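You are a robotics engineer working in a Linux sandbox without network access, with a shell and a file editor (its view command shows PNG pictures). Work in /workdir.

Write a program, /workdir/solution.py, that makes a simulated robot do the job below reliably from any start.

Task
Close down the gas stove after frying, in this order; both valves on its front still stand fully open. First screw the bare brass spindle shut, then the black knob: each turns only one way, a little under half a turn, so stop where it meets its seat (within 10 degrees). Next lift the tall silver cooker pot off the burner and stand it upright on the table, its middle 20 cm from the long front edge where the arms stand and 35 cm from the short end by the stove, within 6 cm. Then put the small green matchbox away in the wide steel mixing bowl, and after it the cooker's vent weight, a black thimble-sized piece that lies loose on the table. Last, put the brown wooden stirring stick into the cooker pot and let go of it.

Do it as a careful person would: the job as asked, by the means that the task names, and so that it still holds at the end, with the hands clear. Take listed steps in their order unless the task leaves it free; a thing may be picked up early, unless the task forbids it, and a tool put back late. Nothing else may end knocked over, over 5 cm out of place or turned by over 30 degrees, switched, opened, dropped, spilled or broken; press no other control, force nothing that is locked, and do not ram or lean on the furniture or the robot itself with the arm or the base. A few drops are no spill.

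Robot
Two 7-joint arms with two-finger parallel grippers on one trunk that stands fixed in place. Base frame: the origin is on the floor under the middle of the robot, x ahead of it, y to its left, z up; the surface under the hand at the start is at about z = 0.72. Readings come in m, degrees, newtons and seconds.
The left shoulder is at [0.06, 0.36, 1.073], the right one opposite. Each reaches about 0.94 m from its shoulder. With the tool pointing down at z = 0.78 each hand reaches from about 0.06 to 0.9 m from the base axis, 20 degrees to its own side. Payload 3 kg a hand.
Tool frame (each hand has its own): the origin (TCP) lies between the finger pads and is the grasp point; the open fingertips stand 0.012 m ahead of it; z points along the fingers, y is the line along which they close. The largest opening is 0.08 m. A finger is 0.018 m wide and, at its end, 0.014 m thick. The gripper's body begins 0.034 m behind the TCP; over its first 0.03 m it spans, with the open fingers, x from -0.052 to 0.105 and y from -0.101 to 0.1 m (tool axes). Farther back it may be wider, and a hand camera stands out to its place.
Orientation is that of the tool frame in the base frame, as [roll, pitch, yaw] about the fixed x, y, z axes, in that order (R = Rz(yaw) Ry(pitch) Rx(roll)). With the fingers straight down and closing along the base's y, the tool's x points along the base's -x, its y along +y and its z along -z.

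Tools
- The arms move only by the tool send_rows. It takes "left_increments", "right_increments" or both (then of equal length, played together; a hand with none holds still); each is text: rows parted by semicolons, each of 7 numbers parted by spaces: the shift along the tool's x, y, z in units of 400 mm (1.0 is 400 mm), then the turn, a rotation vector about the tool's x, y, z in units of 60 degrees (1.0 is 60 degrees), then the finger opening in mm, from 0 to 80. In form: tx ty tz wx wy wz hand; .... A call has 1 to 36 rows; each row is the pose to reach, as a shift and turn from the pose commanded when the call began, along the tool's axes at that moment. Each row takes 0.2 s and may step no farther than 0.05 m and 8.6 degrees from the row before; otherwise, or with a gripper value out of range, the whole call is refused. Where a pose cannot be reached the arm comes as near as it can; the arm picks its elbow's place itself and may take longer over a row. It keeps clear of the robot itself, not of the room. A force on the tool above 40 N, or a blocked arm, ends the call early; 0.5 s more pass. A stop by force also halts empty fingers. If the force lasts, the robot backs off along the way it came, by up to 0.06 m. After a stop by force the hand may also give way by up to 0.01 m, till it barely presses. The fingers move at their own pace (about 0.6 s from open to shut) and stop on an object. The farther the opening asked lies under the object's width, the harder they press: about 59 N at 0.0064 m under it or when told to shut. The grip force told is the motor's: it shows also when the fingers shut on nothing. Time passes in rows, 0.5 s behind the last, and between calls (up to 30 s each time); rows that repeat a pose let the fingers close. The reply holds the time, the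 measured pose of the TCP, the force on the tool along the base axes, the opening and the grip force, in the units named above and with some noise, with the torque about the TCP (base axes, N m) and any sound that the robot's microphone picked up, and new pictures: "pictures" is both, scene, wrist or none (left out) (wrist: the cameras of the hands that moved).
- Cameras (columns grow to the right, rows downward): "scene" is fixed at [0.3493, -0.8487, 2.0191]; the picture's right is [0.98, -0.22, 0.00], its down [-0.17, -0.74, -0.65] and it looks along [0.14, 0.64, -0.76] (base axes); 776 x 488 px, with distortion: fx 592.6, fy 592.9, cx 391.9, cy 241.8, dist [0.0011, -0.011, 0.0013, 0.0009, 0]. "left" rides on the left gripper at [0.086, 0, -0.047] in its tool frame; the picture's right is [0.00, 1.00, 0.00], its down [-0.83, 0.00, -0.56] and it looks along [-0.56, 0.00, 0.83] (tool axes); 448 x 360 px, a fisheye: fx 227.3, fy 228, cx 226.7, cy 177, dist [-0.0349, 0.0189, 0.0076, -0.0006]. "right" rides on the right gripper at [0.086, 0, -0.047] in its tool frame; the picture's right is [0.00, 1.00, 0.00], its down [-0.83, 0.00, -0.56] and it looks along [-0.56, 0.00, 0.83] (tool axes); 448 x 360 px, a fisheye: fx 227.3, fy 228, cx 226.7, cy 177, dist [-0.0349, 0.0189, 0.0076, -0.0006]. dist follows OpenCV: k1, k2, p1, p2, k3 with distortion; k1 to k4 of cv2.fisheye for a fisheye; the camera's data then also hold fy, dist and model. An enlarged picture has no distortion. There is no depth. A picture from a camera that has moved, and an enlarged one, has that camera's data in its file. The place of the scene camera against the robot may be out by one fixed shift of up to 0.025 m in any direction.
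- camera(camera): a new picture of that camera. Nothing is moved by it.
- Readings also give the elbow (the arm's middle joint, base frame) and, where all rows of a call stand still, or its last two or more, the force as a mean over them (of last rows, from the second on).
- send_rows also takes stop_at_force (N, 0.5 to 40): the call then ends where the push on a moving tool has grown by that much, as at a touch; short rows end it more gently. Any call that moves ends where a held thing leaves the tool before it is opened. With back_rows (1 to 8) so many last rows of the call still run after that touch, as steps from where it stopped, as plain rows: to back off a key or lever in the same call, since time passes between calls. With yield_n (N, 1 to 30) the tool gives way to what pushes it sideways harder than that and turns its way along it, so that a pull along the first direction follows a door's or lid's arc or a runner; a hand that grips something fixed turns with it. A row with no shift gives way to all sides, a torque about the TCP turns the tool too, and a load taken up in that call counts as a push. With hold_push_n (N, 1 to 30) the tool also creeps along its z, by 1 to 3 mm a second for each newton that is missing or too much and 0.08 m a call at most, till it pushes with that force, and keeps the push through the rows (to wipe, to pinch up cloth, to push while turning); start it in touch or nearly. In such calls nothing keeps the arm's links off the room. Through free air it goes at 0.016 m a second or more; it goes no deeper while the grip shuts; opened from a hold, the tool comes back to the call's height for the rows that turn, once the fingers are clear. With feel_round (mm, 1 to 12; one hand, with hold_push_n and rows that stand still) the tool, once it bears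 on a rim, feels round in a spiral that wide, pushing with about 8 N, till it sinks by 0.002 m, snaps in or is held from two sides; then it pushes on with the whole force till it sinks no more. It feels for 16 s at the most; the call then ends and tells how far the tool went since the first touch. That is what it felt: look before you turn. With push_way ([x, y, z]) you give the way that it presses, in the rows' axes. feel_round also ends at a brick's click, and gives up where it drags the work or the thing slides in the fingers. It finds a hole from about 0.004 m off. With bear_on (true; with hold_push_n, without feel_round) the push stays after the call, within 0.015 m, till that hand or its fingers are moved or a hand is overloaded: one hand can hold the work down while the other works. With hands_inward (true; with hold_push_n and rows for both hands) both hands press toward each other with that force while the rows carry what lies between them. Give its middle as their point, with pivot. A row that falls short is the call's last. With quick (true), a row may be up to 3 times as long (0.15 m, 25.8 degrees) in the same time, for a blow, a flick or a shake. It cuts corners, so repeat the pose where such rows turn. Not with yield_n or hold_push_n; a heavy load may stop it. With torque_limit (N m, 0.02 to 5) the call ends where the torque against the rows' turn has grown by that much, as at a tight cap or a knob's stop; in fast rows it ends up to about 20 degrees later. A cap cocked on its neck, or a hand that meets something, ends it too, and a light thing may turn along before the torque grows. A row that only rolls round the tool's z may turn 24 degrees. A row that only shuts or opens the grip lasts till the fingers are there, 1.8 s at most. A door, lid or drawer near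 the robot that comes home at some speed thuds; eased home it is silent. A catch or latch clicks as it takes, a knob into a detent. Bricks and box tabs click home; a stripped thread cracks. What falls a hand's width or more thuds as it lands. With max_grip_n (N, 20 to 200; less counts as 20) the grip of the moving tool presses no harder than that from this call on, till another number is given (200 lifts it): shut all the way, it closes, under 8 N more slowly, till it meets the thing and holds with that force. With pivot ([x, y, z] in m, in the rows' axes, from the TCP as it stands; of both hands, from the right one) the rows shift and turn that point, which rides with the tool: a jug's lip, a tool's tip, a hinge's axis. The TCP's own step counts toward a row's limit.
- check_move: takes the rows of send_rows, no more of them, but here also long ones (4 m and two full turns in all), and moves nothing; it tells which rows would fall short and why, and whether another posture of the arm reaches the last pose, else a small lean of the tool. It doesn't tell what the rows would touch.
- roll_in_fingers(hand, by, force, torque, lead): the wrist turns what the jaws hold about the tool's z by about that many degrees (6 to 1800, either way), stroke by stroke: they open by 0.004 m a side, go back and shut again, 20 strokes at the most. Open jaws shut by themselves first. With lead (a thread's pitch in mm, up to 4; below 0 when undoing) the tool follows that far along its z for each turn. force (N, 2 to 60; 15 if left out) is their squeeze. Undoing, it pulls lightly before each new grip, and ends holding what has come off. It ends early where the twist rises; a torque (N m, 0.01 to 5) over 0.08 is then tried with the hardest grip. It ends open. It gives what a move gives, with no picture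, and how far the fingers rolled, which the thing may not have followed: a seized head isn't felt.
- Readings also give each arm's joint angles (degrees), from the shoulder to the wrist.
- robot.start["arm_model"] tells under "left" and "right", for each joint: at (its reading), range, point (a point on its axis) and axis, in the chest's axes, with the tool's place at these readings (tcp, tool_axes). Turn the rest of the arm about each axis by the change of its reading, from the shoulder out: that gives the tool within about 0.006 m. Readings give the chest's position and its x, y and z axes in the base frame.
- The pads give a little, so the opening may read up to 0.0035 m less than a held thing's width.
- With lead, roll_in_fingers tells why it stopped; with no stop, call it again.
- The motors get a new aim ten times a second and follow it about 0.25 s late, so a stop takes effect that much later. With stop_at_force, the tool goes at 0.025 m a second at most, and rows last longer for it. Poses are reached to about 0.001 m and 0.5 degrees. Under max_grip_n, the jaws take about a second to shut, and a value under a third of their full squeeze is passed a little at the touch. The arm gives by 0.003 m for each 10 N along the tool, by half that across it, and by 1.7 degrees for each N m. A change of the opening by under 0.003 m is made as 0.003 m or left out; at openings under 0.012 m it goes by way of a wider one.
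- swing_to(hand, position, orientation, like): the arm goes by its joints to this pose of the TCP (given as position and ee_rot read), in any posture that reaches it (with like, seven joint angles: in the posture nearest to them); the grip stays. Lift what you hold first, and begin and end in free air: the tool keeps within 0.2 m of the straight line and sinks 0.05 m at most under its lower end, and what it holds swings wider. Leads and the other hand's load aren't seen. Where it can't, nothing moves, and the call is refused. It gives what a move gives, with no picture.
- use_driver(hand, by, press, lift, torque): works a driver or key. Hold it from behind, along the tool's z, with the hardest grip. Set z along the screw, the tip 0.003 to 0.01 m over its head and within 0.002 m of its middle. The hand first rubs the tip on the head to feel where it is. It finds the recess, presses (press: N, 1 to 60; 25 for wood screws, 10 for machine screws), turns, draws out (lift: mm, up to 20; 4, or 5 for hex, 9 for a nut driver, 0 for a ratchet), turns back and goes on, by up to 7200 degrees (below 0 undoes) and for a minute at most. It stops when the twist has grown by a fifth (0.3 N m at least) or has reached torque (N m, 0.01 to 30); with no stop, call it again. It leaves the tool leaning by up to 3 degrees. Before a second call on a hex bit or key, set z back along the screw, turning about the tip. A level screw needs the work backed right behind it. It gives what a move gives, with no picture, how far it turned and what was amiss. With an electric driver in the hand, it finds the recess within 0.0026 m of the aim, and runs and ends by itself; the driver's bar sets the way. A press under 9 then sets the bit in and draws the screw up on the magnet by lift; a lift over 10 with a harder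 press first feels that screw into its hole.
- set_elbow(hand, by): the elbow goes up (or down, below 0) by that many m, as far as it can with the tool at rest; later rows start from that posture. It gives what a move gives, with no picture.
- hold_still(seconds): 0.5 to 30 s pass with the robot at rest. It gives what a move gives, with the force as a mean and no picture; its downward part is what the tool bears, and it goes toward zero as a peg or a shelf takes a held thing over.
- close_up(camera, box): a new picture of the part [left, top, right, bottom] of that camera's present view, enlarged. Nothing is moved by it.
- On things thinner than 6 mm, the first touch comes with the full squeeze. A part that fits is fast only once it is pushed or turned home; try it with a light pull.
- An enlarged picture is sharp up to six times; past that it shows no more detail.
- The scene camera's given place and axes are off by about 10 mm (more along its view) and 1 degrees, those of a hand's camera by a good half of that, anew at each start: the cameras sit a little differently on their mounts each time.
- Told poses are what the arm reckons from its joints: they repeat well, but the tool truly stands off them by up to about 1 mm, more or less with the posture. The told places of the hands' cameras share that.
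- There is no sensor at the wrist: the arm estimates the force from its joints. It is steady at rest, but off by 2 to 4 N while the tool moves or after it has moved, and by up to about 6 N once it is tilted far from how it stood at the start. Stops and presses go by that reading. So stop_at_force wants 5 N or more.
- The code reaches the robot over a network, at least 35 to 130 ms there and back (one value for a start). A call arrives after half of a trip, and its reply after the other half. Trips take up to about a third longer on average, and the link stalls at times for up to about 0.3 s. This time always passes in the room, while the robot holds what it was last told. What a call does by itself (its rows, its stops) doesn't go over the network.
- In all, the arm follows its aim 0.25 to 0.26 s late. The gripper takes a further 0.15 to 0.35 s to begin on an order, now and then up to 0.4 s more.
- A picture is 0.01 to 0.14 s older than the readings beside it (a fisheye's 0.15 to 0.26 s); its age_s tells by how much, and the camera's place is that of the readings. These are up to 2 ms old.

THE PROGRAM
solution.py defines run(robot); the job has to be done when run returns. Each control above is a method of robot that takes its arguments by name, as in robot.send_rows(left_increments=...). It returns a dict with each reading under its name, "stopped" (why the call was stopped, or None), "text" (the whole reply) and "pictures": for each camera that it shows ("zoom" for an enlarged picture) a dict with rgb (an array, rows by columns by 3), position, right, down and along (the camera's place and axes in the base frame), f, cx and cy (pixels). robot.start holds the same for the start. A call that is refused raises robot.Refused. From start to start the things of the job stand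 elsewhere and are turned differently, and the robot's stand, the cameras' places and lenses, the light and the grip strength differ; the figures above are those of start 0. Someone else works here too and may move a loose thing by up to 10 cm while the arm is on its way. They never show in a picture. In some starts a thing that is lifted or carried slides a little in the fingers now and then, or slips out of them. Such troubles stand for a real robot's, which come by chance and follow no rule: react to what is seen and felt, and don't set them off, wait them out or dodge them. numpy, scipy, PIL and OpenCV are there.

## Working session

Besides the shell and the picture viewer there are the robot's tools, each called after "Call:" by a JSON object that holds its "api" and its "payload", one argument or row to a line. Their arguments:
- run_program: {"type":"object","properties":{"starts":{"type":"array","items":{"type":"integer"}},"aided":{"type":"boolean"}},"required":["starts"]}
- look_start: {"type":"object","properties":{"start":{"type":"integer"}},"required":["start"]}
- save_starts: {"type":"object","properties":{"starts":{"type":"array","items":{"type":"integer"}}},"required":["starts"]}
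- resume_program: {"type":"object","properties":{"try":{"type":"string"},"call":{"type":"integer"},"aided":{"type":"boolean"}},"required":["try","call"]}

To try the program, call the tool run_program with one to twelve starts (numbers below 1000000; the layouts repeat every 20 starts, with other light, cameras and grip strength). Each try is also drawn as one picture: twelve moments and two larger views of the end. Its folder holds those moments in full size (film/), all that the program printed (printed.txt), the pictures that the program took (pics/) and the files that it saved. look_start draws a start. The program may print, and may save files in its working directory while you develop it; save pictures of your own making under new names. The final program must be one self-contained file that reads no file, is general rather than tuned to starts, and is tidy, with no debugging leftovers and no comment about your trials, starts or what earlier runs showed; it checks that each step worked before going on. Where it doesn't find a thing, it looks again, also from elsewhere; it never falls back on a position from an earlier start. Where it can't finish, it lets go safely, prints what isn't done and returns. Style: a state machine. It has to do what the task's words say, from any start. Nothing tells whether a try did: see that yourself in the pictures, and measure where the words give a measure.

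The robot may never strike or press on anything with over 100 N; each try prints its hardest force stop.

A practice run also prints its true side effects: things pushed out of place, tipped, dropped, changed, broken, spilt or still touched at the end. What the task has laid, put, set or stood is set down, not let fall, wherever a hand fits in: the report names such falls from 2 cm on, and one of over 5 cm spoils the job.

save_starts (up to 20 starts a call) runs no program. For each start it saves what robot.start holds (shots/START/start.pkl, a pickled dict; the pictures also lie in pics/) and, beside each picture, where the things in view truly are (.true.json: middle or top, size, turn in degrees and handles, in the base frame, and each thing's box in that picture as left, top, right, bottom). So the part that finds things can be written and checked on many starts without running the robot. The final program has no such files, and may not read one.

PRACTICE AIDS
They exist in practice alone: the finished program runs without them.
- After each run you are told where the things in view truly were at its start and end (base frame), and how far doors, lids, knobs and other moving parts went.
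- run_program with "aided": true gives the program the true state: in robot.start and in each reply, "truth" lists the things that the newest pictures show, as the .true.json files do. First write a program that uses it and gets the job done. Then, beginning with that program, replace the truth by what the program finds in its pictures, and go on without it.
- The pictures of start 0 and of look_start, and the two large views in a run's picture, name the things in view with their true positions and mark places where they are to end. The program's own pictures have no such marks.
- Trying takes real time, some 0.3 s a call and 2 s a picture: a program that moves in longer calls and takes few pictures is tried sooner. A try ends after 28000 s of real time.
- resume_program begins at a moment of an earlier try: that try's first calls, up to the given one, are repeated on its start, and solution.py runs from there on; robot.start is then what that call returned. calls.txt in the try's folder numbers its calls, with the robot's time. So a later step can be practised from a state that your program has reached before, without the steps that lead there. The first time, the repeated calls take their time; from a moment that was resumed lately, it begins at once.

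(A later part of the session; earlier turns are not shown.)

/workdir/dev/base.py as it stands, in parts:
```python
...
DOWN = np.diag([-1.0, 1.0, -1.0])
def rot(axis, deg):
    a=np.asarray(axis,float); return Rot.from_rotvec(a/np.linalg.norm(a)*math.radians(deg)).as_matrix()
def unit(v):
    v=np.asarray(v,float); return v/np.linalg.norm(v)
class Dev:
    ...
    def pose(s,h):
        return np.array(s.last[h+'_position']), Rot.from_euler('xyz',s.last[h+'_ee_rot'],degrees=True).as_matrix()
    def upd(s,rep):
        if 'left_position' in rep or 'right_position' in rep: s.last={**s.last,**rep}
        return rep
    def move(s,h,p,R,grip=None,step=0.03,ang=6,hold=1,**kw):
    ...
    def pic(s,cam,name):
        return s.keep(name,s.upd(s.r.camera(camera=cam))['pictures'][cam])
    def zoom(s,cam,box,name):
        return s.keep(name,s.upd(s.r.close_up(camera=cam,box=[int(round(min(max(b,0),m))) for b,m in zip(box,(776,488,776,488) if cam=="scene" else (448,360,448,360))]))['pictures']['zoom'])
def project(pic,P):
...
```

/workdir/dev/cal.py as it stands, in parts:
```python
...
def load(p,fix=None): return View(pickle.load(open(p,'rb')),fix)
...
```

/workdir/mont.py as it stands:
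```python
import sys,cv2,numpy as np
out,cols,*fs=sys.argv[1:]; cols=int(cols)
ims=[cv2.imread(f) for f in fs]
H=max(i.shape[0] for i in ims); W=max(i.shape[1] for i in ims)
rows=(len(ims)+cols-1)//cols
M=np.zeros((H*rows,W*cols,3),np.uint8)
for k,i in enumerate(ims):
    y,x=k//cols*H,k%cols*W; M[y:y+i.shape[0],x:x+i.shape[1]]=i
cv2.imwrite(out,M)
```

```bash
cd /workdir; R=$(ls -d runs/*|tail -1); echo $R; cut -c1-260 $R/printed.txt | head -75; python3 mont.py v/a.png 4 $R/a0z.png $R/c0z.png $R/b?z.png $R/dz.png
```

```text
runs/005_start1
yaw 4.3 [0.4504, 0.272, 1.0496] [-179.9, -0.3, 119.8] F [-1.1, 0.7, -0.6] T [-0.14, -0.06, -0.11] Tz 0.060 0.0801 0.1 [18.0, -24.3, -5.0, 146.9, -2.6, 57.7, -45.3] None
yaw 7.1 [0.4499, 0.2721, 1.0498] [179.8, 0.0, 60.1] F [-0.4, 1.2, -1.3] T [-0.25, 0.11, -0.07] Tz 0.175 0.0801 0.0 [27.9, -25.5, -14.6, 147.3, -7.3, 57.5, -101.3] None
yaw 9.9 [0.4496, 0.2721, 1.0502] [179.8, -0.1, 1.1] F [-0.4, 1.4, 0.4] T [-0.23, -0.14, -0.04] Tz 0.174 0.0801 0.0 [38.1, -27.1, -24.3, 147.1, -12.5, 58.4, -156.0] None
pre 13.2 [0.5862, 0.2724, 0.841] [-179.8, -57.9, -0.1] F [-0.8, 2.0, 3.8] T [-0.13, 0.27, -0.24] Tz -0.017 0.0238 0.1 [1.0, 18.7, 9.3, 138.8, -163.0, 36.3, -11.2] None
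time_s: 13.2
left_position: [0.5862, 0.2724, 0.841]
left_ee_rot: [-179.8, -57.9, -0.1]
left_force: [-0.8, 2.0, 3.8]
left_torque: [-0.13, 0.27, -0.24]
left_opening: 0.0238
left_gripper_force: 0.1
left_joint angles: [1.0, 18.7, 9.3, 138.8, -163.0, 36.3, -11.2]
left_elbow: [0.238, 0.344, 1.3462]
right_position: [0.3, -0.4002, 1.15]
right_ee_rot: [-179.9, -0.2, -179.9]
right_force: [0.8, -1.5, 0.7]
right_torque: [0.1, 0.19, -0.01]
right_opening: 0.0801
right_gripper_force: 0.1
right_joint angles: [-1.7, -60.4, -5.2, 154.1, -4.6, 86.4, -4.1]
right_elbow: [-0.1741, -0.3601, 1.3009]
left joints allow a turn about the tool's z of: [200.0, -200.0]
chest position: [0.0002, -0.0, 1.073]
chest axes: [[1.0, 0.0, 0.0001], [0.0, 1.0, 0.0], [-0.0001, 0.0, 1.0]]
{'stopped': None, 'text': 'taken', 'taken': ''} [0.5923 0.2722 0.9391] [ 0.4002  0.0021 -0.9164]
{'stopped': None, 'text': 'taken', 'taken': ''} [0.5925 0.2724 0.939 ] [ 0.4001  0.0023 -0.9164]
{'stopped': None, 'text': 'taken', 'taken': ''} [0.5925 0.2724 0.939 ] [ 0.4002  0.0024 -0.9164]
hold 14.5 [0.5862, 0.2724, 0.8411] [-179.8, -57.9, -0.1] F [-0.7, 2.5, 3.7] T [-0.14, 0.27, -0.28] Tz -0.030 0.0238 0.0 [1.1, 18.7, 9.2, 138.8, -162.9, 36.3, -11.2] None
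back 16.2 [0.6204, 0.272, 0.8196] [148.8, -51.8, 37.5] F [-1.4, 1.7, 3.2] T [-0.01, 0.26, -0.41] Tz -0.209 0.0238 0.1 [-3.7, 25.9, 12.9, 131.8, -163.7, 36.8, 8.4] None
in 17.6 [0.6531, 0.272, 0.7994] [148.9, -51.8, 37.4] F [-2.1, 2.2, 2.8] T [-0.2, 0.04, -0.45] Tz -0.069 0.0238 0.0 [-7.9, 32.9, 16.3, 124.6, -163.8, 36.4, 4.5] None
shut 19.2 [0.6531, 0.2727, 0.7991] [149.4, -52.1, 37.1] F [-1.9, 3.2, 3.6] T [-0.26, 0.1, -0.4] Tz 0.008 0.007 16.5 [-7.8, 32.8, 16.1, 124.7, -163.5, 36.5, 4.1] None
turn 11 20.9 [0.6528, 0.2728, 0.7987] [163.0, -56.0, 20.2] F [-2.0, 4.7, 4.1] T [-0.14, 0.21, -0.3] Tz -0.040 0.007 31.0 [-8.4, 33.0, 16.6, 124.5, -163.8, 36.0, -6.7] None
turn 0 22.5 [0.6529, 0.2732, 0.7986] [-179.7, -58.1, -0.3] F [-4.5, 8.6, 3.2] T [-0.12, 0.17, -0.25] Tz -0.031 0.007 30.5 [-7.1, 32.8, 15.4, 124.7, -163.9, 36.5, -17.1] None
turn -11 24.1 [0.6533, 0.2732, 0.7994] [-162.9, -56.3, -20.1] F [-4.8, 11.0, 3.2] T [-0.09, 0.24, -0.28] Tz -0.072 0.007 31.5 [-6.0, 32.6, 14.4, 124.6, -163.9, 36.1, -27.5] None
turn -22 25.7 [0.6535, 0.2733, 0.7997] [-149.1, -52.3, -37.1] F [-3.7, 12.5, 4.3] T [-0.12, 0.18, -0.27] Tz -0.041 0.007 30.9 [-7.7, 32.8, 16.0, 124.8, -164.2, 36.7, -38.8] None
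open 28.1 [0.6536, 0.2733, 0.7998] [-149.1, -52.3, -37.1] F [-1.7, 1.9, 3.7] T [-0.14, 0.21, -0.33] Tz -0.056 0.0241 0.1 [-7.7, 32.8, 15.9, 124.8, -164.2, 36.7, -38.7] None
back 30.5 [0.6199, 0.2668, 0.8199] [149.2, -51.9, 36.7] F [-0.5, 2.9, 2.6] T [-0.23, 0.14, -0.38] Tz -0.006 0.0241 0.0 [-22.6, 29.4, 30.8, 132.5, -162.0, 39.3, -2.4] None
in 31.8 [0.6536, 0.2725, 0.7985] [149.2, -51.9, 37.1] F [-1.4, 3.0, 2.5] T [-0.14, 0.12, -0.4] Tz -0.093 0.0241 0.1 [-21.4, 36.0, 28.7, 125.2, -162.8, 38.5, -4.6] None
shut 34.2 [0.6528, 0.2726, 0.7994] [149.0, -51.3, 37.8] F [-0.9, 4.9, 3.3] T [-0.15, 0.21, -0.46] Tz -0.117 0.007 30.4 [-21.5, 35.8, 28.8, 125.2, -162.2, 38.1, -4.3] None
turn 11 35.7 [0.6526, 0.2728, 0.799] [163.6, -56.5, 19.7] F [-4.1, 6.1, 3.8] T [0.0, 0.26, -0.35] Tz -0.185 0.007 31.0 [-18.0, 34.9, 25.6, 125.2, -162.8, 38.1, -13.5] None
turn 0 37.3 [0.6527, 0.2731, 0.7991] [180.0, -57.9, 0.1] F [-3.9, 8.9, 4.6] T [-0.07, 0.34, -0.32] Tz -0.110 0.007 30.8 [-15.0, 34.2, 22.8, 125.0, -163.1, 37.4, -22.1] None
turn -11 38.9 [0.653, 0.2733, 0.7991] [-163.0, -56.5, -20.1] F [-5.7, 10.7, 3.9] T [0.01, 0.25, -0.12] Tz -0.072 0.007 30.9 [-11.9, 33.5, 19.9, 124.9, -163.6, 37.1, -30.9] None
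turn -22 40.5 [0.6534, 0.2733, 0.7995] [-148.7, -51.8, -37.7] F [-5.7, 12.2, 4.2] T [-0.02, 0.25, -0.22] Tz -0.100 0.007 30.7 [-8.7, 33.0, 16.9, 124.6, -163.9, 36.4, -40.2] None
open 42.7 [0.6534, 0.2734, 0.7995] [-148.7, -51.7, -37.8] F [-1.9, 2.4, 3.4] T [-0.04, 0.26, -0.33] Tz -0.141 0.0241 0.0 [-8.7, 32.9, 16.8, 124.7, -163.9, 36.5, -40.2] None
back 45.0 [0.6214, 0.2666, 0.8195] [148.6, -51.8, 37.5] F [-1.1, 2.3, 3.7] T [-0.18, 0.36, -0.34] Tz -0.028 0.0241 0.0 [-25.1, 30.4, 33.1, 132.4, -161.7, 39.9, -3.7] None
in 46.4 [0.6527, 0.2724, 0.7993] [148.7, -51.8, 37.4] F [-2.2, 3.3, 2.2] T [-0.29, 0.11, -0.4] Tz 0.034 0.0241 0.1 [-23.9, 36.6, 30.9, 125.5, -163.2, 39.0, -5.6] None
shut 48.8 [0.6538, 0.2726, 0.7991] [149.3, -51.6, 37.4] F [-2.5, 5.4, 2.3] T [-0.33, 0.1, -0.47] Tz 0.031 0.007 31.1 [-23.6, 36.7, 30.7, 125.2, -162.0, 38.6, -6.3] None
turn 11 50.3 [0.6535, 0.2726, 0.7986] [163.1, -56.3, 20.2] F [1.0, 6.1, 2.7] T [-0.18, 0.21, -0.35] Tz -0.033 0.007 31.0 [-20.4, 35.7, 27.7, 125.1, -162.7, 38.3, -14.8] None
turn 0 51.9 [0.6534, 0.273, 0.7985] [179.9, -58.0, 0.2] F [0.1, 7.2, 2.9] T [-0.19, 0.21, -0.34] Tz -0.019 0.007 30.5 [-17.2, 34.8, 24.8, 125.0, -163.0, 37.8, -23.5] None
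turn -11 53.5 [0.6535, 0.2733, 0.7989] [-162.5, -56.3, -20.6] F [-1.0, 11.4, 2.7] T [-0.21, 0.14, -0.31] Tz 0.014 0.007 31.1 [-13.9, 34.0, 21.7, 124.9, -163.3, 37.4, -32.6] None
turn -22 55.0 [0.6535, 0.2731, 0.7994] [-149.0, -52.0, -37.1] F [2.0, 11.8, 2.9] T [-0.15, 0.17, -0.26] Tz -0.011 0.007 30.8 [-10.9, 33.3, 18.9, 124.8, -163.4, 37.0, -41.3] None
open 57.4 [0.6535, 0.2732, 0.7994] [-149.0, -52.0, -37.2] F [-1.1, 2.5, 2.8] T [-0.14, 0.15, -0.26] Tz -0.019 0.0241 0.1 [-10.9, 33.3, 18.9, 124.7, -163.5, 36.9, -41.3] None
back 59.8 [0.6189, 0.2675, 0.8213] [149.2, -51.6, 36.8] F [-0.6, 2.7, 2.9] T [-0.15, 0.28, -0.28] Tz -0.021 0.0241 0.0 [-22.7, 29.0, 30.8, 132.7, -161.8, 38.9, -2.3] None
in 61.4 [0.6533, 0.2716, 0.7994] [149.0, -51.9, 37.6] F [-0.6, 2.3, 3.0] T [-0.18, 0.25, -0.27] Tz 0.010 0.0241 0.0 [-21.3, 35.9, 28.7, 125.4, -162.5, 38.8, -4.4] None
shut 63.5 [0.6533, 0.2724, 0.7992] [149.2, -51.9, 37.2] F [-0.2, 1.9, 3.0] T [-0.14, 0.24, -0.21] Tz 0.007 0.007 30.7 [-21.3, 35.9, 28.6, 125.3, -162.7, 38.6, -4.4] None
turn 11 65.1 [0.6531, 0.2726, 0.7989] [163.1, -56.4, 19.9] F [-2.7, 6.1, 3.1] T [-0.07, 0.17, -0.16] Tz -0.025 0.007 31.0 [-19.2, 35.3, 26.6, 125.2, -163.2, 38.1, -13.8] None
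turn 0 66.7 [0.6527, 0.2729, 0.7986] [179.8, -58.0, 0.4] F [-3.3, 8.2, 3.1] T [-0.19, 0.22, -0.22] Tz 0.045 0.007 30.2 [-16.0, 34.5, 23.7, 125.0, -163.1, 37.7, -22.6] None
turn -11 68.2 [0.6529, 0.2732, 0.799] [-162.8, -56.0, -20.4] F [-4.7, 9.0, 3.2] T [-0.06, 0.17, -0.22] Tz -0.066 0.007 31.1 [-12.7, 33.7, 20.6, 124.7, -163.2, 36.7, -32.0] None
turn -22 69.8 [0.6535, 0.2734, 0.7994] [-149.2, -52.1, -37.0] F [-5.3, 10.6, 3.2] T [-0.08, 0.15, -0.25] Tz -0.065 0.007 30.3 [-12.9, 33.7, 20.8, 124.9, -163.7, 37.2, -42.2] None
open 72.1 [0.6534, 0.2735, 0.7994] [-149.1, -52.0, -37.2] F [-1.3, 2.4, 2.8] T [-0.16, 0.23, -0.41] Tz -0.082 0.0241 0.0 [-12.9, 33.7, 20.7, 124.9, -163.7, 37.2, -42.3] None
back 74.4 [0.6207, 0.2682, 0.8201] [148.5, -51.8, 37.6] F [-1.7, 2.4, 2.3] T [0.06, 0.07, -0.41] Tz -0.268 0.0241 0.2 [-28.4, 31.2, 36.0, 132.8, -161.7, 40.4, -5.5] None
in 75.8 [0.653, 0.2715, 0.7985] [149.4, -52.0, 36.9] F [-0.9, 2.9, 3.5] T [-0.06, 0.19, -0.4] Tz -0.161 0.0241 0.0 [-26.4, 37.7, 33.3, 125.6, -162.3, 39.6, -8.4] None
shut 78.1 [0.6533, 0.2726, 0.7995] [149.1, -51.7, 37.4] F [-0.9, 2.3, 3.3] T [-0.05, 0.09, -0.27] Tz -0.101 0.007 31.3 [-26.6, 37.6, 33.4, 125.6, -162.3, 39.3, -8.1] None
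turn 11 79.7 [0.653, 0.2727, 0.7991] [162.8, -56.3, 20.5] F [-1.4, 5.0, 2.2] T [0.06, -0.01, -0.15] Tz -0.130 0.007 30.9 [-24.5, 36.9, 31.5, 125.5, -162.5, 39.2, -17.4] None
turn 0 81.3 [0.6528, 0.2729, 0.7989] [179.8, -57.9, 0.3] F [-4.3, 8.3, 2.8] T [-0.11, 0.1, -0.14] Tz 0.019 0.007 30.9 [-21.1, 35.8, 28.4, 125.3, -162.7, 38.5, -26.0] None
turn -11 82.8 [0.6531, 0.2731, 0.7993] [-162.6, -56.4, -20.6] F [-5.5, 10.7, 3.3] T [-0.11, 0.16, -0.15] Tz 0.014 0.007 31.2 [-17.8, 34.8, 25.3, 125.2, -163.2, 38.1, -34.9] None
turn -22 84.4 [0.6534, 0.2731, 0.7993] [-149.0, -51.8, -37.3] F [-4.1, 10.5, 3.3] T [-0.15, 0.11, -0.17] Tz 0.037 0.007 31.1 [-14.6, 34.0, 22.3, 124.9, -163.2, 37.2, -43.8] None
open 86.8 [0.6533, 0.2732, 0.7993] [-149.0, -51.8, -37.3] F [-2.0, 2.1, 2.8] T [-0.2, 0.08, -0.28] Tz 0.021 0.0241 0.0 [-14.5, 34.0, 22.3, 124.9, -163.3, 37.2, -43.8] None
```

View /workdir/v/a.png

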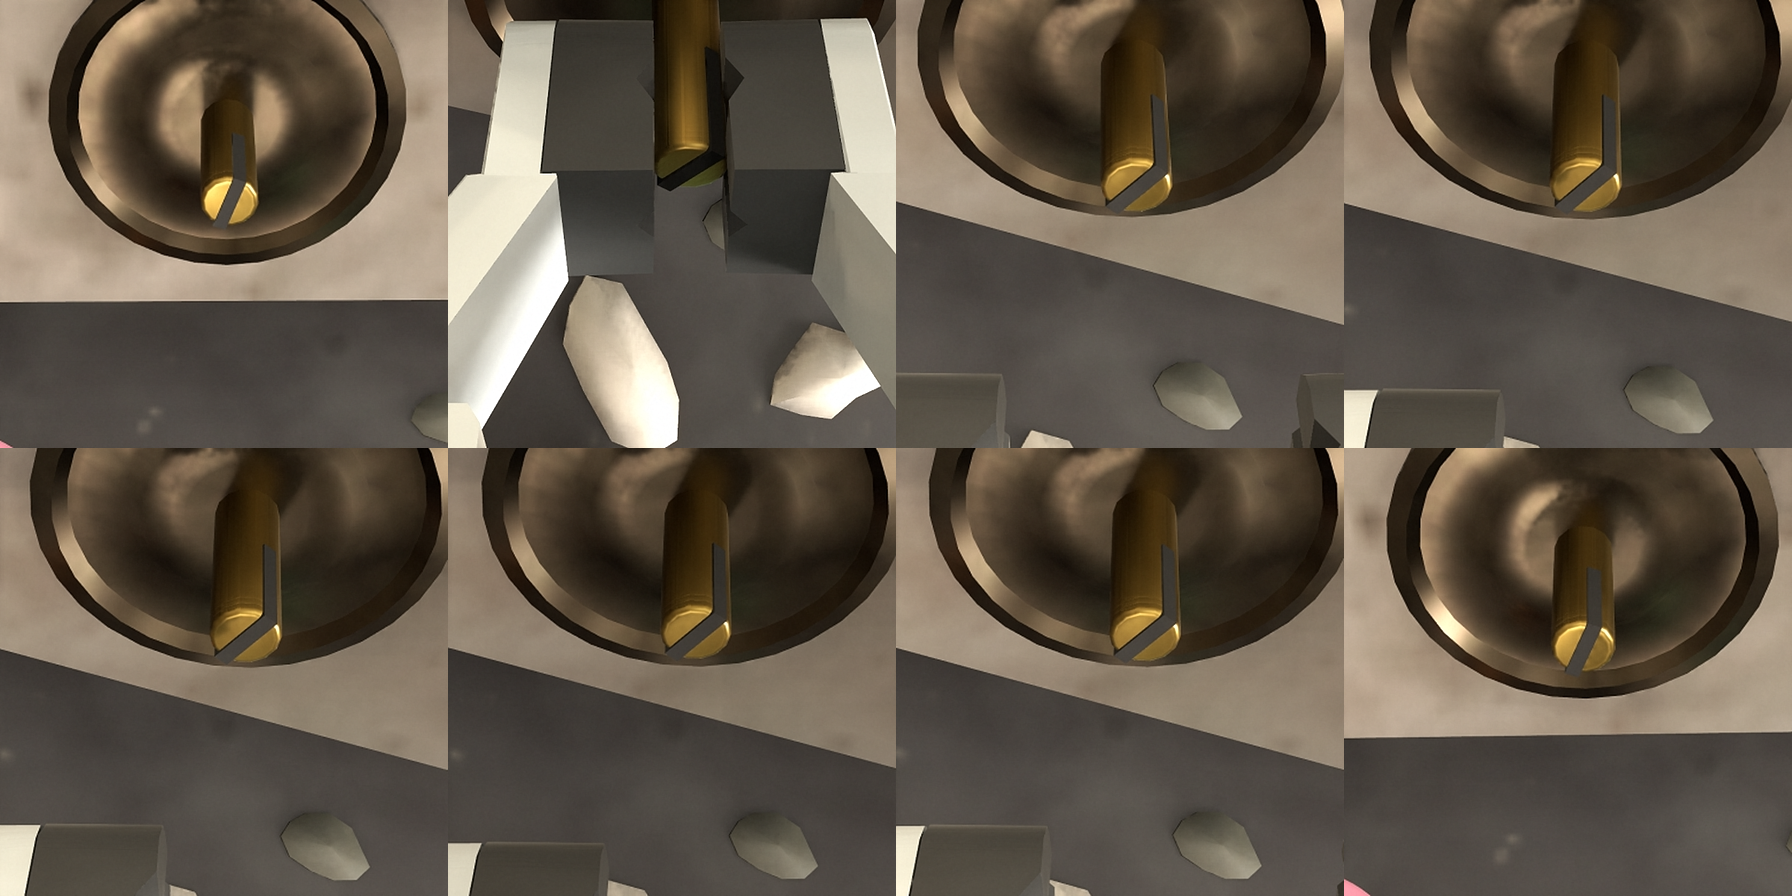

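```bash
cd /workdir; cat > dev/e5.py <<'E'
def run(robot):
    D=Dev(robot); h='left'
    a=unit([-0.848,0,0.530]); u=unit([0.530,0,0.848]); piv=np.array([0.671,0.272,0.788]); Y=np.array([0,1.,0])
    def fr(z,y): return np.stack([np.cross(y,z),y,z],1)
    def pr(n,r):
        p,R=D.pose(h); q=p-piv
        print(n,np.round(np.array([q@a,q[1],q@u])*1000,1),'roll %.1f'%math.degrees(math.atan2(R[:,1]@u,-R[1,1])),'F',np.round(R.T@r[h+'_force'],1),'T',np.round(R.T@r[h+'_torque'],2),r[h+'_opening'],r[h+'_gripper_force'],r[h+'_joint angles'][0],r['stopped'])
    D.move('right',[0.3,-0.4,1.15],DOWN)
    for yaw in (-60,-120,-179):
        D.move(h,[0.45,0.272,1.05],rot([0,0,1],yaw)@DOWN)
    R=fr(-a,-Y)
    r=D.move(h,piv+a*0.10,R,grip=24); pr('pre',r)
    def look(n):
        c=project(D.pic(h,n),piv+a*0.02)[0]; D.zoom(h,[c[0]-40,c[1]-40,c[0]+40,c[1]+40],n+'z')
    for k,du in enumerate((0,0.002,-0.002)):
        P=piv+u*du
        pr('back',D.move(h,P+a*0.06,rot(a,22)@R,grip=24))
        look(f'b{k}')
        pr('in',D.move(h,P+a*0.019,rot(a,22)@R,step=0.02))
        pr('shut',D.move(h,P+a*0.019,rot(a,22)@R,grip=0,hold=4,max_grip_n=200))
        for ang in (11,0,-11,-22):
            r=D.move(h,P+a*0.019,rot(a,ang)@R,ang=3); pr('turn %d'%ang,r)
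        r=D.upd(robot.hold_still(seconds=2)); pr('hold',r)
        if k==0: print(r['text'][:400])
        pr('open',D.move(h,*D.pose(h),grip=24,hold=4))
    pr('back',D.move(h,piv+a*0.06,rot(a,22)@R,grip=24)); look('b3')
    pr('in',D.move(h,piv+a*0.019,rot(a,10)@R,step=0.02))
    r=D.upd(robot.roll_in_fingers(hand=h,by=20,force=60)); pr('roll',r); print({k:v for k,v in r.items() if not k.startswith(('left_','right_','text','chest'))})
    D.move(h,piv+a*0.06,rot(a,22)@R); look('b4')
E
cat dev/base.py dev/e5.py > solution.py
```

```text
(no output)
```

Call:
{"api": "run_program", "payload": {
  "starts": [1]
}}

```text
start 1: the program ran to its end; ended at 74 s after 46 calls; force stops 0; side effects: none; picture: runs/006_start1/film.png
truly, at the start (base frame, m): brass gas spindle middle [0.661, 0.272, 0.795], turned to 160.0 degrees (shut 0.0, open 160.0); black gas knob middle [0.661, -0.092, 0.795], turned to 160.0 degrees (shut 0.0, open 160.0); pressure cooker pot middle [0.833, 0.253, 0.913], turned -90.0 degrees; cooking table top [0.535, -0.316, 0.72], turned -90.0 degrees; matchbox middle [0.572, 0.228, 0.727], turned -42.0 degrees; steel mixing bowl middle [0.332, -0.146, 0.751], turned 29.0 degrees; cooker vent weight middle [0.407, -0.288, 0.729], turned 47.0 degrees; wooden stirring stick middle [0.248, 0.229, 0.724], turned -34.0 degrees; blue jar lid middle [0.598, -0.189, 0.838], turned -90.0 degrees; power key middle [0.694, -0.147, 0.898], slid to -0.0 (shut 0.0, open 0.002)
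truly, at the end (base frame, m): brass gas spindle middle [0.661, 0.272, 0.795], turned to 50.1 degrees (shut 0.0, open 160.0); black gas knob middle [0.661, -0.092, 0.795], turned to 160.0 degrees (shut 0.0, open 160.0); pressure cooker pot middle [0.833, 0.253, 0.913], turned -90.0 degrees; cooking table top [0.535, -0.316, 0.72], turned -90.0 degrees; matchbox middle [0.572, 0.228, 0.727], turned -42.0 degrees; steel mixing bowl middle [0.332, -0.146, 0.751], turned 29.0 degrees; cooker vent weight middle [0.407, -0.288, 0.729], turned 47.0 degrees; wooden stirring stick middle [0.248, 0.229, 0.724], turned -34.0 degrees; bunched plastic bag middle [0.598, 0.32, 0.734]; spent match middle [0.706, 0.221, 0.826], turned 47.0 degrees; eggshell piece middle [0.623, 0.248, 0.722], turned -130.0 degrees; onion peel middle [0.609, 0.31, 0.722], turned -70.0 degrees; dry peel flake middle [0.646, 0.23, 0.721], turned -100.0 degrees; onion peel middle [0.583, 0.312, 0.722], turned 0.0 degrees; spent match middle [0.733, 0.262, 0.826], turned 16.0 degrees; eggshell piece middle [0.628, 0.212, 0.722], turned -70.0 degrees
truly, parts that move: brass gas spindle turns from 0 (shut) to 160 (open) degrees: 160 at the start, 50.1 to 160 on the way, 50.1 at the end; black gas knob turns from 0 (shut) to 160 (open) degrees: 160 at the start, 160 to 160 on the way, 160 at the end; power key slides from 0 (shut) to 2 (open) mm: -0 at the start, -0 to -0 on the way, -0 at the end; matchbox tray slides from 0 (shut) to 36 (open) mm: 0 at the start, 0 to 0 on the way, -0 at the end
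n force: [-7.64, 13.28, 4.33]
left_torque: [-0.04, 0.18, -0.23]
left_opening: 0.007
left_gripper_force: 60.8
left_joint angles: [-9.0, 33.4, 17.1, 124.3, -163.8, 36.5, -40.1]
left_elbow: [0.2999, 0.374, 1.2939]
right_position: [0.2995, -0.3996, 1.1498]
right_ee_rot: [179.8
open [19.5  1.5 -0. ] roll -21.9 F [ 1.4 -2.9 -3. ] T [-0.42 -0.09  0.11] 0.0238 0.0 -9.0 None
back [58.8 -4.5  3.3] roll 21.7 F [ 2.6 -1.9 -2.2] T [-0.3  -0.33  0.15] 0.0238 0.0 -26.1 None
in [18.6  0.   2.3] roll 21.9 F [ 3.2 -1.3 -3.1] T [-0.31 -0.45  0.09] 0.0238 0.0 -24.4 None
shut [19.5  1.   1.2] roll 22.1 F [ 3.8 -3.1 -5.6] T [-0.14 -0.46  0.1 ] 0.007 61.5 -24.5 None
turn 11 [19.5  0.9  1.2] roll 11.0 F [ 2.1 -7.  -5. ] T [-0.34 -0.41  0.02] 0.007 60.6 -21.2 None
turn 0 [19.5  0.9  1.4] roll 0.2 F [-0.6 -9.1 -7.3] T [-0.34 -0.2  -0.07] 0.007 60.7 -18.0 None
turn -11 [19.5  0.8  1.4] roll -11.2 F [ -1.4  -9.5 -11.3] T [-0.33 -0.26 -0.13] 0.007 61.0 -14.6 None
turn -22 [19.5  0.6  1.7] roll -21.7 F [ -5.7 -10.3 -10.4] T [-0.25  0.   -0.03] 0.007 60.9 -12.8 None
hold [19.5  0.6  1.7] roll -21.8 F [ -6.  -10.9 -10.4] T [-0.37  0.13 -0.04] 0.007 60.8 -12.8 None
open [19.5  0.7  1.7] roll -21.8 F [ 1.3 -2.6 -3.1] T [-0.33  0.1  -0.02] 0.0238 0.2 -12.8 None
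back [57.9 -4.3  0.5] roll 21.7 F [ 2.6 -1.  -3.7] T [-0.19 -0.35  0.16] 0.0238 0.1 -26.2 None
in [18.4  0.7 -2.2] roll 21.8 F [ 2.6 -1.4 -2.5] T [-0.29 -0.38  0.02] 0.0238 0.0 -24.6 None
shut [20.2 -0.3 -2.1] roll 22.3 F [ 2.5 -2.8 -4.1] T [-0.4  -0.35 -0.03] 0.007 60.7 -24.5 None
turn 11 [20.2  0.3 -2.5] roll 11.1 F [ 0.7 -5.1 -6.9] T [-0.38 -0.37 -0.05] 0.007 60.9 -21.3 None
turn 0 [20.3  0.9 -2.3] roll -0.1 F [ -0.3  -7.7 -13.6] T [-0.29 -0.15 -0.01] 0.007 60.6 -18.0 None
turn -11 [20.   1.6 -2.1] roll -11.1 F [ -2.   -9.  -15.7] T [-0.28 -0.06  0.03] 0.007 61.0 -14.8 None
turn -22 [19.8  2.  -1.7] roll -21.7 F [ -6.3 -13.4 -21.1] T [-0.22 -0.01 -0.  ] 0.007 61.1 -11.6 None
hold [19.8  2.  -1.7] roll -21.7 F [ -6.3 -13.3 -21.1] T [-0.29  0.09 -0.03] 0.007 60.8 -11.6 None
open [19.8  2.1 -1.7] roll -21.7 F [-0.2 -2.9 -3.9] T [-0.35  0.02  0.08] 0.0241 0.1 -11.6 None
back [54.8 -4.8  0.7] roll 21.7 F [ 3.2 -1.5 -3. ] T [-0.23 -0.33  0.07] 0.0241 0.1 -24.7 None
in [19.4  0.2  0.1] roll 10.0 F [ 2.5 -2.6 -3.5] T [-0.32 -0.4   0.01] 0.0241 0.0 -20.4 None
roll [19.2  1.3 -0.1] roll -10.0 F [ 0.8 -3.3 -3.2] T [-0.52 -0.14  0.18] 0.014 0.1 -12.6 None
{'stopped': None, 'time_s': 71.9, 'fingers rolled': 20.0, 'strokes': 1, 'pictures': {}}
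```

```bash
cd /workdir; R=$(ls -d runs/*|tail -1); echo $R; cut -c1-260 $R/printed.txt | head -22; python3 mont.py v/a.png 5 $R/b?z.png
```

```text
runs/006_start1
pre [99.7 -0.4  0.7] roll 0.1 F [ 3.8 -2.2 -3.4] T [-0.34 -0.33 -0.  ] 0.0238 0.1 -0.6 None
back [59.8 -0.1  0. ] roll 21.9 F [ 2.2 -1.1 -2.7] T [-0.36 -0.2   0.11] 0.0238 0.1 -4.9 None
in [19.2  0.2 -0.2] roll 22.2 F [ 1.8 -0.9 -3.5] T [-0.32 -0.24  0.23] 0.0238 0.1 -9.6 None
shut [19.1  0.4 -0.2] roll 21.9 F [ 3.1 -3.4 -4. ] T [-0.35 -0.27  0.1 ] 0.007 60.8 -11.1 None
turn 11 [19.1  0.7 -0.4] roll 11.1 F [ 2.4 -5.  -4.4] T [-0.43 -0.08 -0.02] 0.007 61.1 -10.6 None
turn 0 [19.5  1.  -0.4] roll -0.2 F [ 0.9 -7.5 -5.2] T [-0.39 -0.08 -0.  ] 0.007 60.9 -12.0 None
turn -11 [19.5  1.3 -0.3] roll -10.9 F [ -2.1 -11.1  -5. ] T [-0.24 -0.17  0.06] 0.007 60.8 -10.7 None
turn -22 [19.5  1.4 -0. ] roll -21.6 F [ -5.3 -11.9  -8.1] T [-0.31 -0.1   0.06] 0.007 60.9 -9.0 None
hold [19.5  1.4 -0. ] roll -21.8 F [ -5.1 -11.9  -9.2] T [-0.27 -0.09  0.09] 0.007 60.8 -9.0 None
time_s: 26.9
left_position: [0.6545, 0.2734, 0.7983]
left_ee_rot: [-149.2, -52.0, -37.1]
left_force: [-8.0, 13.0, 4.6]
left_mean force: [-7.64, 13.28, 4.33]
left_torque: [-0.04, 0.18, -0.23]
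left_opening: 0.007
left_gripper_force: 60.8
left_joint angles: [-9.0, 33.4, 17.1, 124.3, -163.8, 36.5, -40.1]
left_elbow: [0.2999, 0.374, 1.2939]
right_position: [0.2995, -0.3996, 1.1498]
right_ee_rot: [179.8
open [19.5  1.5 -0. ] roll -21.9 F [ 1.4 -2.9 -3. ] T [-0.42 -0.09  0.11] 0.0238 0.0 -9.0 None
```

View /workdir/v/a.png

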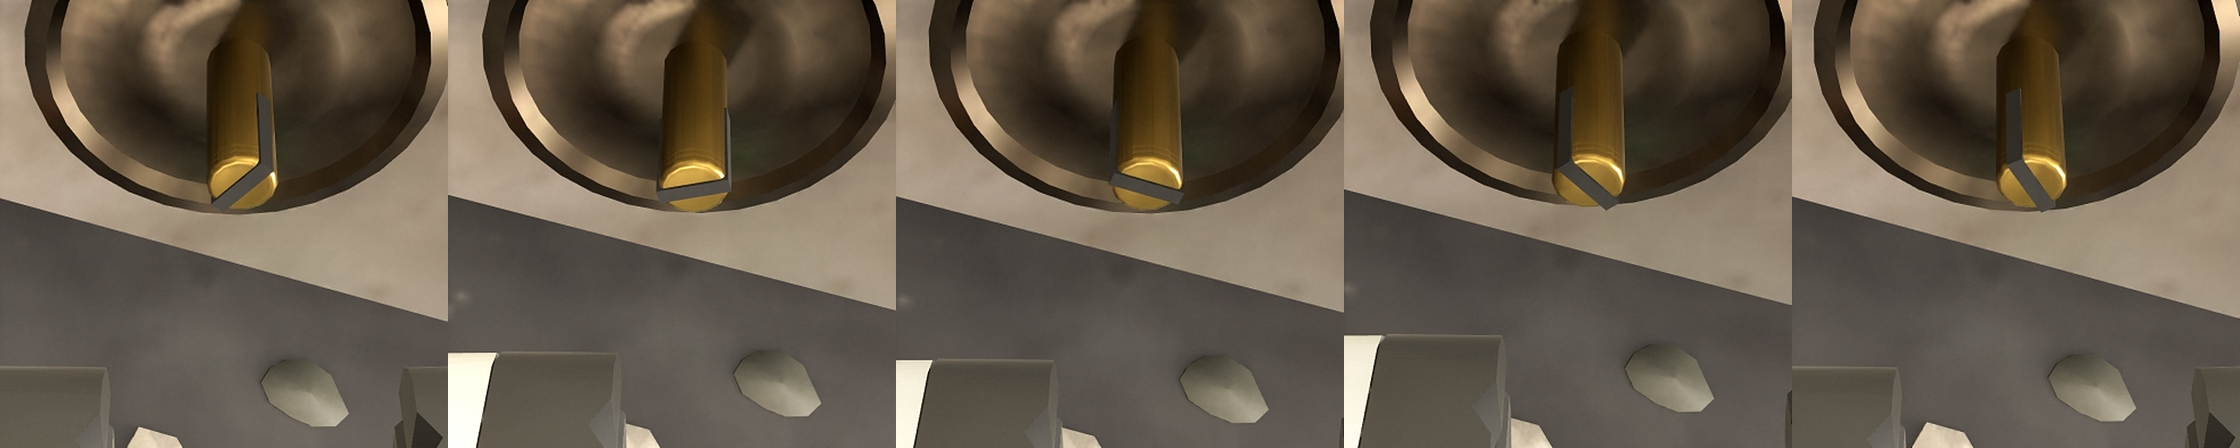

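```bash
cd /workdir
cat > dev/kin.py <<'E'
import pickle,numpy as np
from scipy.spatial.transform import Rotation as Rot
from scipy.optimize import least_squares
np.set_printoptions(precision=3, suppress=True, linewidth=160)
def rot(axis,deg): a=np.asarray(axis,float); return Rot.from_rotvec(a/np.linalg.norm(a)*np.radians(deg)).as_matrix()
class Kin:
    def __init__(s,m,chest):
        s.at=np.array(m['at']); s.lim=np.array(m['range']); s.pt=np.array(m['point'])+chest; s.ax=np.array(m['axis']); s.ax/=np.linalg.norm(s.ax,axis=1,keepdims=True)
        s.tcp=np.array(m['tcp'])+chest; s.R=Rot.from_matrix(np.array(m['tool_axes']).T).as_matrix()
    def fk(s,q):
        R=np.eye(3); t=np.zeros(3); P=[];A=[]
        Rs=Rot.from_rotvec(s.ax*np.radians(q-s.at)[:,None]).as_matrix()
        for i in range(7):
            P.append(R@s.pt[i]+t); A.append(R@s.ax[i])
            t=t+R@(s.pt[i]-Rs[i]@s.pt[i]); R=R@Rs[i]
        return R@s.tcp+t,R@s.R,np.array(P),np.array(A)
    def ik(s,p,R,q,it=60):
        q=np.array(q,float)
        for _ in range(it):
            t,Rt,P,A=s.fk(q); e=np.r_[p-t,0.3*Rot.from_matrix(R@Rt.T).as_rotvec()]
            if np.abs(e).max()<1e-5: return q
            J=np.r_[np.cross(A,t-P).T,0.3*A.T]; d=np.degrees(J.T@np.linalg.solve(J@J.T+1e-5*np.eye(6),e))
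            q=np.clip(q+d*min(1,20/np.abs(d).max()),s.lim[:,0],s.lim[:,1])
        return None
    def margin(s,q): return np.minimum(q-s.lim[:,0],s.lim[:,1]-q).min()
st=pickle.load(open('/workdir/shots/0/start.pkl','rb'))
K={h:Kin(st['arm_model'][h],np.array(st['chest position'])) for h in('left','right')}
a=np.array([-0.848,0,0.530]); a/=np.linalg.norm(a); u=np.array([a[2],0,-a[0]]); Y=np.array([0,1.,0])
def frame(z,y): return np.stack([np.cross(y,z),y,z],1)
def fam(h,p,R,n=150,seed=0):
    rng=np.random.default_rng(seed); k=K[h]; S=[]
    for _ in range(n):
        q=k.ik(p,R,rng.uniform(k.lim[:,0],k.lim[:,1])*[0.7,1,0.7,1,1,1,1])
        if q is not None and abs(q[0])<110: S.append(q)
    S.sort(key=k.margin,reverse=True); out=[]
    for q in S:
        if all(np.abs(q-o).max()>45 for o in out): out.append(q)
    return out
if __name__=='__main__':
    print(K['left'].fk(np.array([-7.9, 32.9, 16.3, 124.6, -163.8, 36.4, 4.5]))[0])
    for off in ((0,-0.05,0),(0.1,0.1,0)):
        for name,p in (('spindle',np.array([0.671,0.272,0.788])+a*0.02),('knob',np.array([0.671,-0.05,0.788])+a*0.03)):
            print(off,name)
            for q in fam('left',p+off,frame(-a,-Y))[:6]:
                P=K['left'].fk(q)[2]; print('   ',q.round(0),round(K['left'].margin(q)),'elbow',P[3],'wrist',P[5])
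E
python3 dev/kin.py
```

```text
[0.653 0.271 0.799]
(0, -0.05, 0) spindle
    [ -18.   38.   31.  124. -156.   41.  -31.] 8 elbow [0.311 0.397 1.279] wrist [0.518 0.267 0.972]
    [  38.   36.  -22.  120. -161.   29.    4.] 3 elbow [0.274 0.233 1.284] wrist [0.525 0.215 0.983]
    [-85. -94. 113. 120. 161.  29. 112.] 3 elbow [0.107 0.041 1.019] wrist [0.461 0.141 0.88 ]
    [ 97.  99. -68. 121. 160.  31. 119.] 0 elbow [0.096 0.045 0.993] wrist [0.456 0.145 0.872]
(0, -0.05, 0) knob
    [  43.   49.   -1.   92. -106.   36.  -44.] 50 elbow [0.277 0.162 1.217] wrist [ 0.503 -0.038  0.967]
    [ 78.  63. -48.  92. -75.   9. -44.] 36 elbow [0.185 0.074 1.168] wrist [ 0.504 -0.039  0.967]
    [   4.   63.   48.   96. -130.   62.  -58.] 34 elbow [0.362 0.276 1.166] wrist [ 0.494 -0.025  0.953]
    [-103.  -62.  133.   92.  -76.   10.  -44.] 31 elbow [0.188 0.076 1.171] wrist [ 0.504 -0.039  0.968]
    [-91. -75. 120.  99. -27.  -3. -77.] 24 elbow [0.139 0.046 1.115] wrist [ 0.481 -0.014  0.931]
    [  91.   78.  -58.  101.    7.   -4. -106.] 21 elbow [0.124 0.04  1.094] wrist [ 0.457 -0.015  0.893]
(0.1, 0.1, 0) spindle
    [ -64.   81.   64.  106. -161.   35.  -87.] 3 elbow [0.264 0.614 1.086] wrist [0.581 0.46  0.912]
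    [ 57.  73. -59. 106. 161.  34.  76.] 3 elbow [0.289 0.134 1.127] wrist [0.59  0.287 0.927]
    [ 108.  -99. -108.  108. -161.   40. -107.] 0 elbow [0.23  0.628 0.999] wrist [0.565 0.456 0.886]
(0.1, 0.1, 0) knob
    [  48.   55.  -29.   86. -121.   12.  -22.] 43 elbow [0.291 0.163 1.193] wrist [0.613 0.083 0.983]
    [   7.   52.   22.   93. -130.   36.  -48.] 34 elbow [0.35  0.293 1.208] wrist [0.601 0.116 0.963]
    [  65.   74.  -55.   73. -146.   -6.   30.] 18 elbow [0.255 0.101 1.115] wrist [0.61  0.006 0.978]
    [  68.   73.  -48.  101.   13.  -20. -130.] 13 elbow [0.237 0.088 1.113] wrist [0.54  0.118 0.866]
    [-110.  -80.  129.   74.  143.   -6.  107.] 12 elbow [0.229 0.081 1.076] wrist [ 0.557 -0.034  0.892]
    [-107.  -83.  112.   97.  -36.  -21.  -68.] 12 elbow [0.224 0.078 1.081] wrist [0.587 0.132 0.941]
```

```bash
cd /workdir; cat > dev/kin2.py <<'E'
import sys; sys.path.insert(0,'dev')
from kin import *
def ori(x): return Rot.from_rotvec(np.radians(x[0]*u+x[1]*Y)).as_matrix()@frame(-a,rot(a,x[2])@Y)
for off in ((0,-0.05,0),(0,0.05,0),(0.1,0.1,0)):
    sp=np.array([0.671,0.272,0.788])+a*0.02+off; kn=np.array([0.671,-0.092,0.788])+a*0.03+off
    L=[('sp%d/%d'%(l,r),'left',sp,rot(a,r)@ori([0,l,0])) for l in (30,) for r in(25,0,-25)]
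    L+=[(n,h,kn+d,ori(x)) for h in('left','right') for n,x,d in (('A',[-27,12,41],0),('B',[-2,12,10],Y*0.05))]
    for n,h,p,R in L:
        F=[q for q in fam(h,p,R,60) if abs(q[4])<110 and K[h].fk(q)[2][3,2]>1.15]
        print(off,n,h,*[f'{q.round(0)} m{K[h].margin(q):.0f} ey{K[h].fk(q)[2][3,1]:.2f}' for q in F[:2]])
E
python3 dev/kin2.py
```

```text
(0, -0.05, 0) sp30/25 left [  2.  37.   6. 129. -18. -18.  44.] m15 ey0.34 [ 21.  40. -21. 121. -60. -24.  92.] m9 ey0.29
(0, -0.05, 0) sp30/0 left [ 59.  46. -37. 117.  93.  10. -54.] m43 ey0.15 [-109.  -55.  129.  117.   99.   20.  -52.] m35 ey0.11
(0, -0.05, 0) sp30/-25 left [ -36.   49.   52.  119. -106.   47.   70.] m49 ey0.47 [ 70.  55. -45. 119.  72.   6. -46.] m39 ey0.11
(0, -0.05, 0) A left [ 56.  60. -22.  96. -13. -24.  95.] m9 ey0.12 [ 42.  58.   3.  95.  20. -25.  47.] m8 ey0.15
(0, -0.05, 0) B left [ 81.  65. -45. 101.  18.  -2.  59.] m31 ey0.06 [ 68.  56. -37.  96. -58.   4. 119.] m0 ey0.10
(0, -0.05, 0) A right [ 67.  47. -44. 116. -62.  20.  70.] m49 ey-0.13 [ -15.   50.   49.  115. -110.   71.   74.] m45 ey-0.37
(0, -0.05, 0) B right [ 74.  57. -49. 124.  -7. -20.  51.] m13 ey-0.09 [ 60.  50. -25. 120.  42. -23.  -4.] m10 ey-0.13
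(0, 0.05, 0) sp30/25 left [ 34.  36. -26. 120. 109.  20. -70.] m53 ey0.25 [-27.  39.  30. 132.   9. -16.   2.] m17 ey0.44
(0, 0.05, 0) sp30/0 left [ 53.  46. -42. 119. 103.  16. -72.] m49 ey0.18 [ -55.   53.   54.  121. -108.   30.   77.] m42 ey0.55
(0, 0.05, 0) sp30/-25 left [ 38.  43. -21. 117.  91. -10. -86.] m23 ey0.22 [ 41.  44. -46. 117. -89. -12.  85.] m21 ey0.23
(0, 0.05, 0) A left
(0, 0.05, 0) B left [ 75.  57. -42. 116.   7. -15.  60.] m18 ey0.09 [ 58.  53. -14. 102.  73. -23. -17.] m10 ey0.12
(0, 0.05, 0) A right [ 61.  47. -28. 104. -58.  35.  66.] m52 ey-0.13 [   3.   52.   41.  102. -100.   72.   72.] m47 ey-0.29
(0, 0.05, 0) B right [ 82.  63. -43. 109.  45.  -6.  11.] m27 ey-0.06 [ 78.  59. -51. 110. -36.  -7.  84.] m26 ey-0.08
(0.1, 0.1, 0) sp30/25 left [ 26.  48. -28. 102.  92.  26. -53.] m51 ey0.27 [-44.  57.  39. 104. -67.   8.  58.] m41 ey0.53
(0.1, 0.1, 0) sp30/0 left [ 32.  50. -31. 102.  79.  16. -57.] m49 ey0.24 [-35.  51.  31. 102. -78.  15.  54.] m48 ey0.49
(0.1, 0.1, 0) sp30/-25 left [-29.  48.  28. 102. -92.  25.  51.] m51 ey0.46 [ 38.  54. -34. 104.  64.   5. -59.] m38 ey0.21
(0.1, 0.1, 0) A left [ 11.  59.  19.  96.  -1. -23.  42.] m10 ey0.27 [ 29.  60. -13.  90. -39. -27.  99.] m6 ey0.22
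(0.1, 0.1, 0) B left [ 56.  63. -27.  87.  83.  -8. -26.] m25 ey0.12 [ 53.  59. -26.  98.  38. -13.  16.] m20 ey0.14
(0.1, 0.1, 0) A right [ 40.  60.  -7.  73. -62.  50.  54.] m39 ey-0.16
(0.1, 0.1, 0) B right [ 50.  61. -26.  80. -49.  12.  81.] m38 ey-0.14
```

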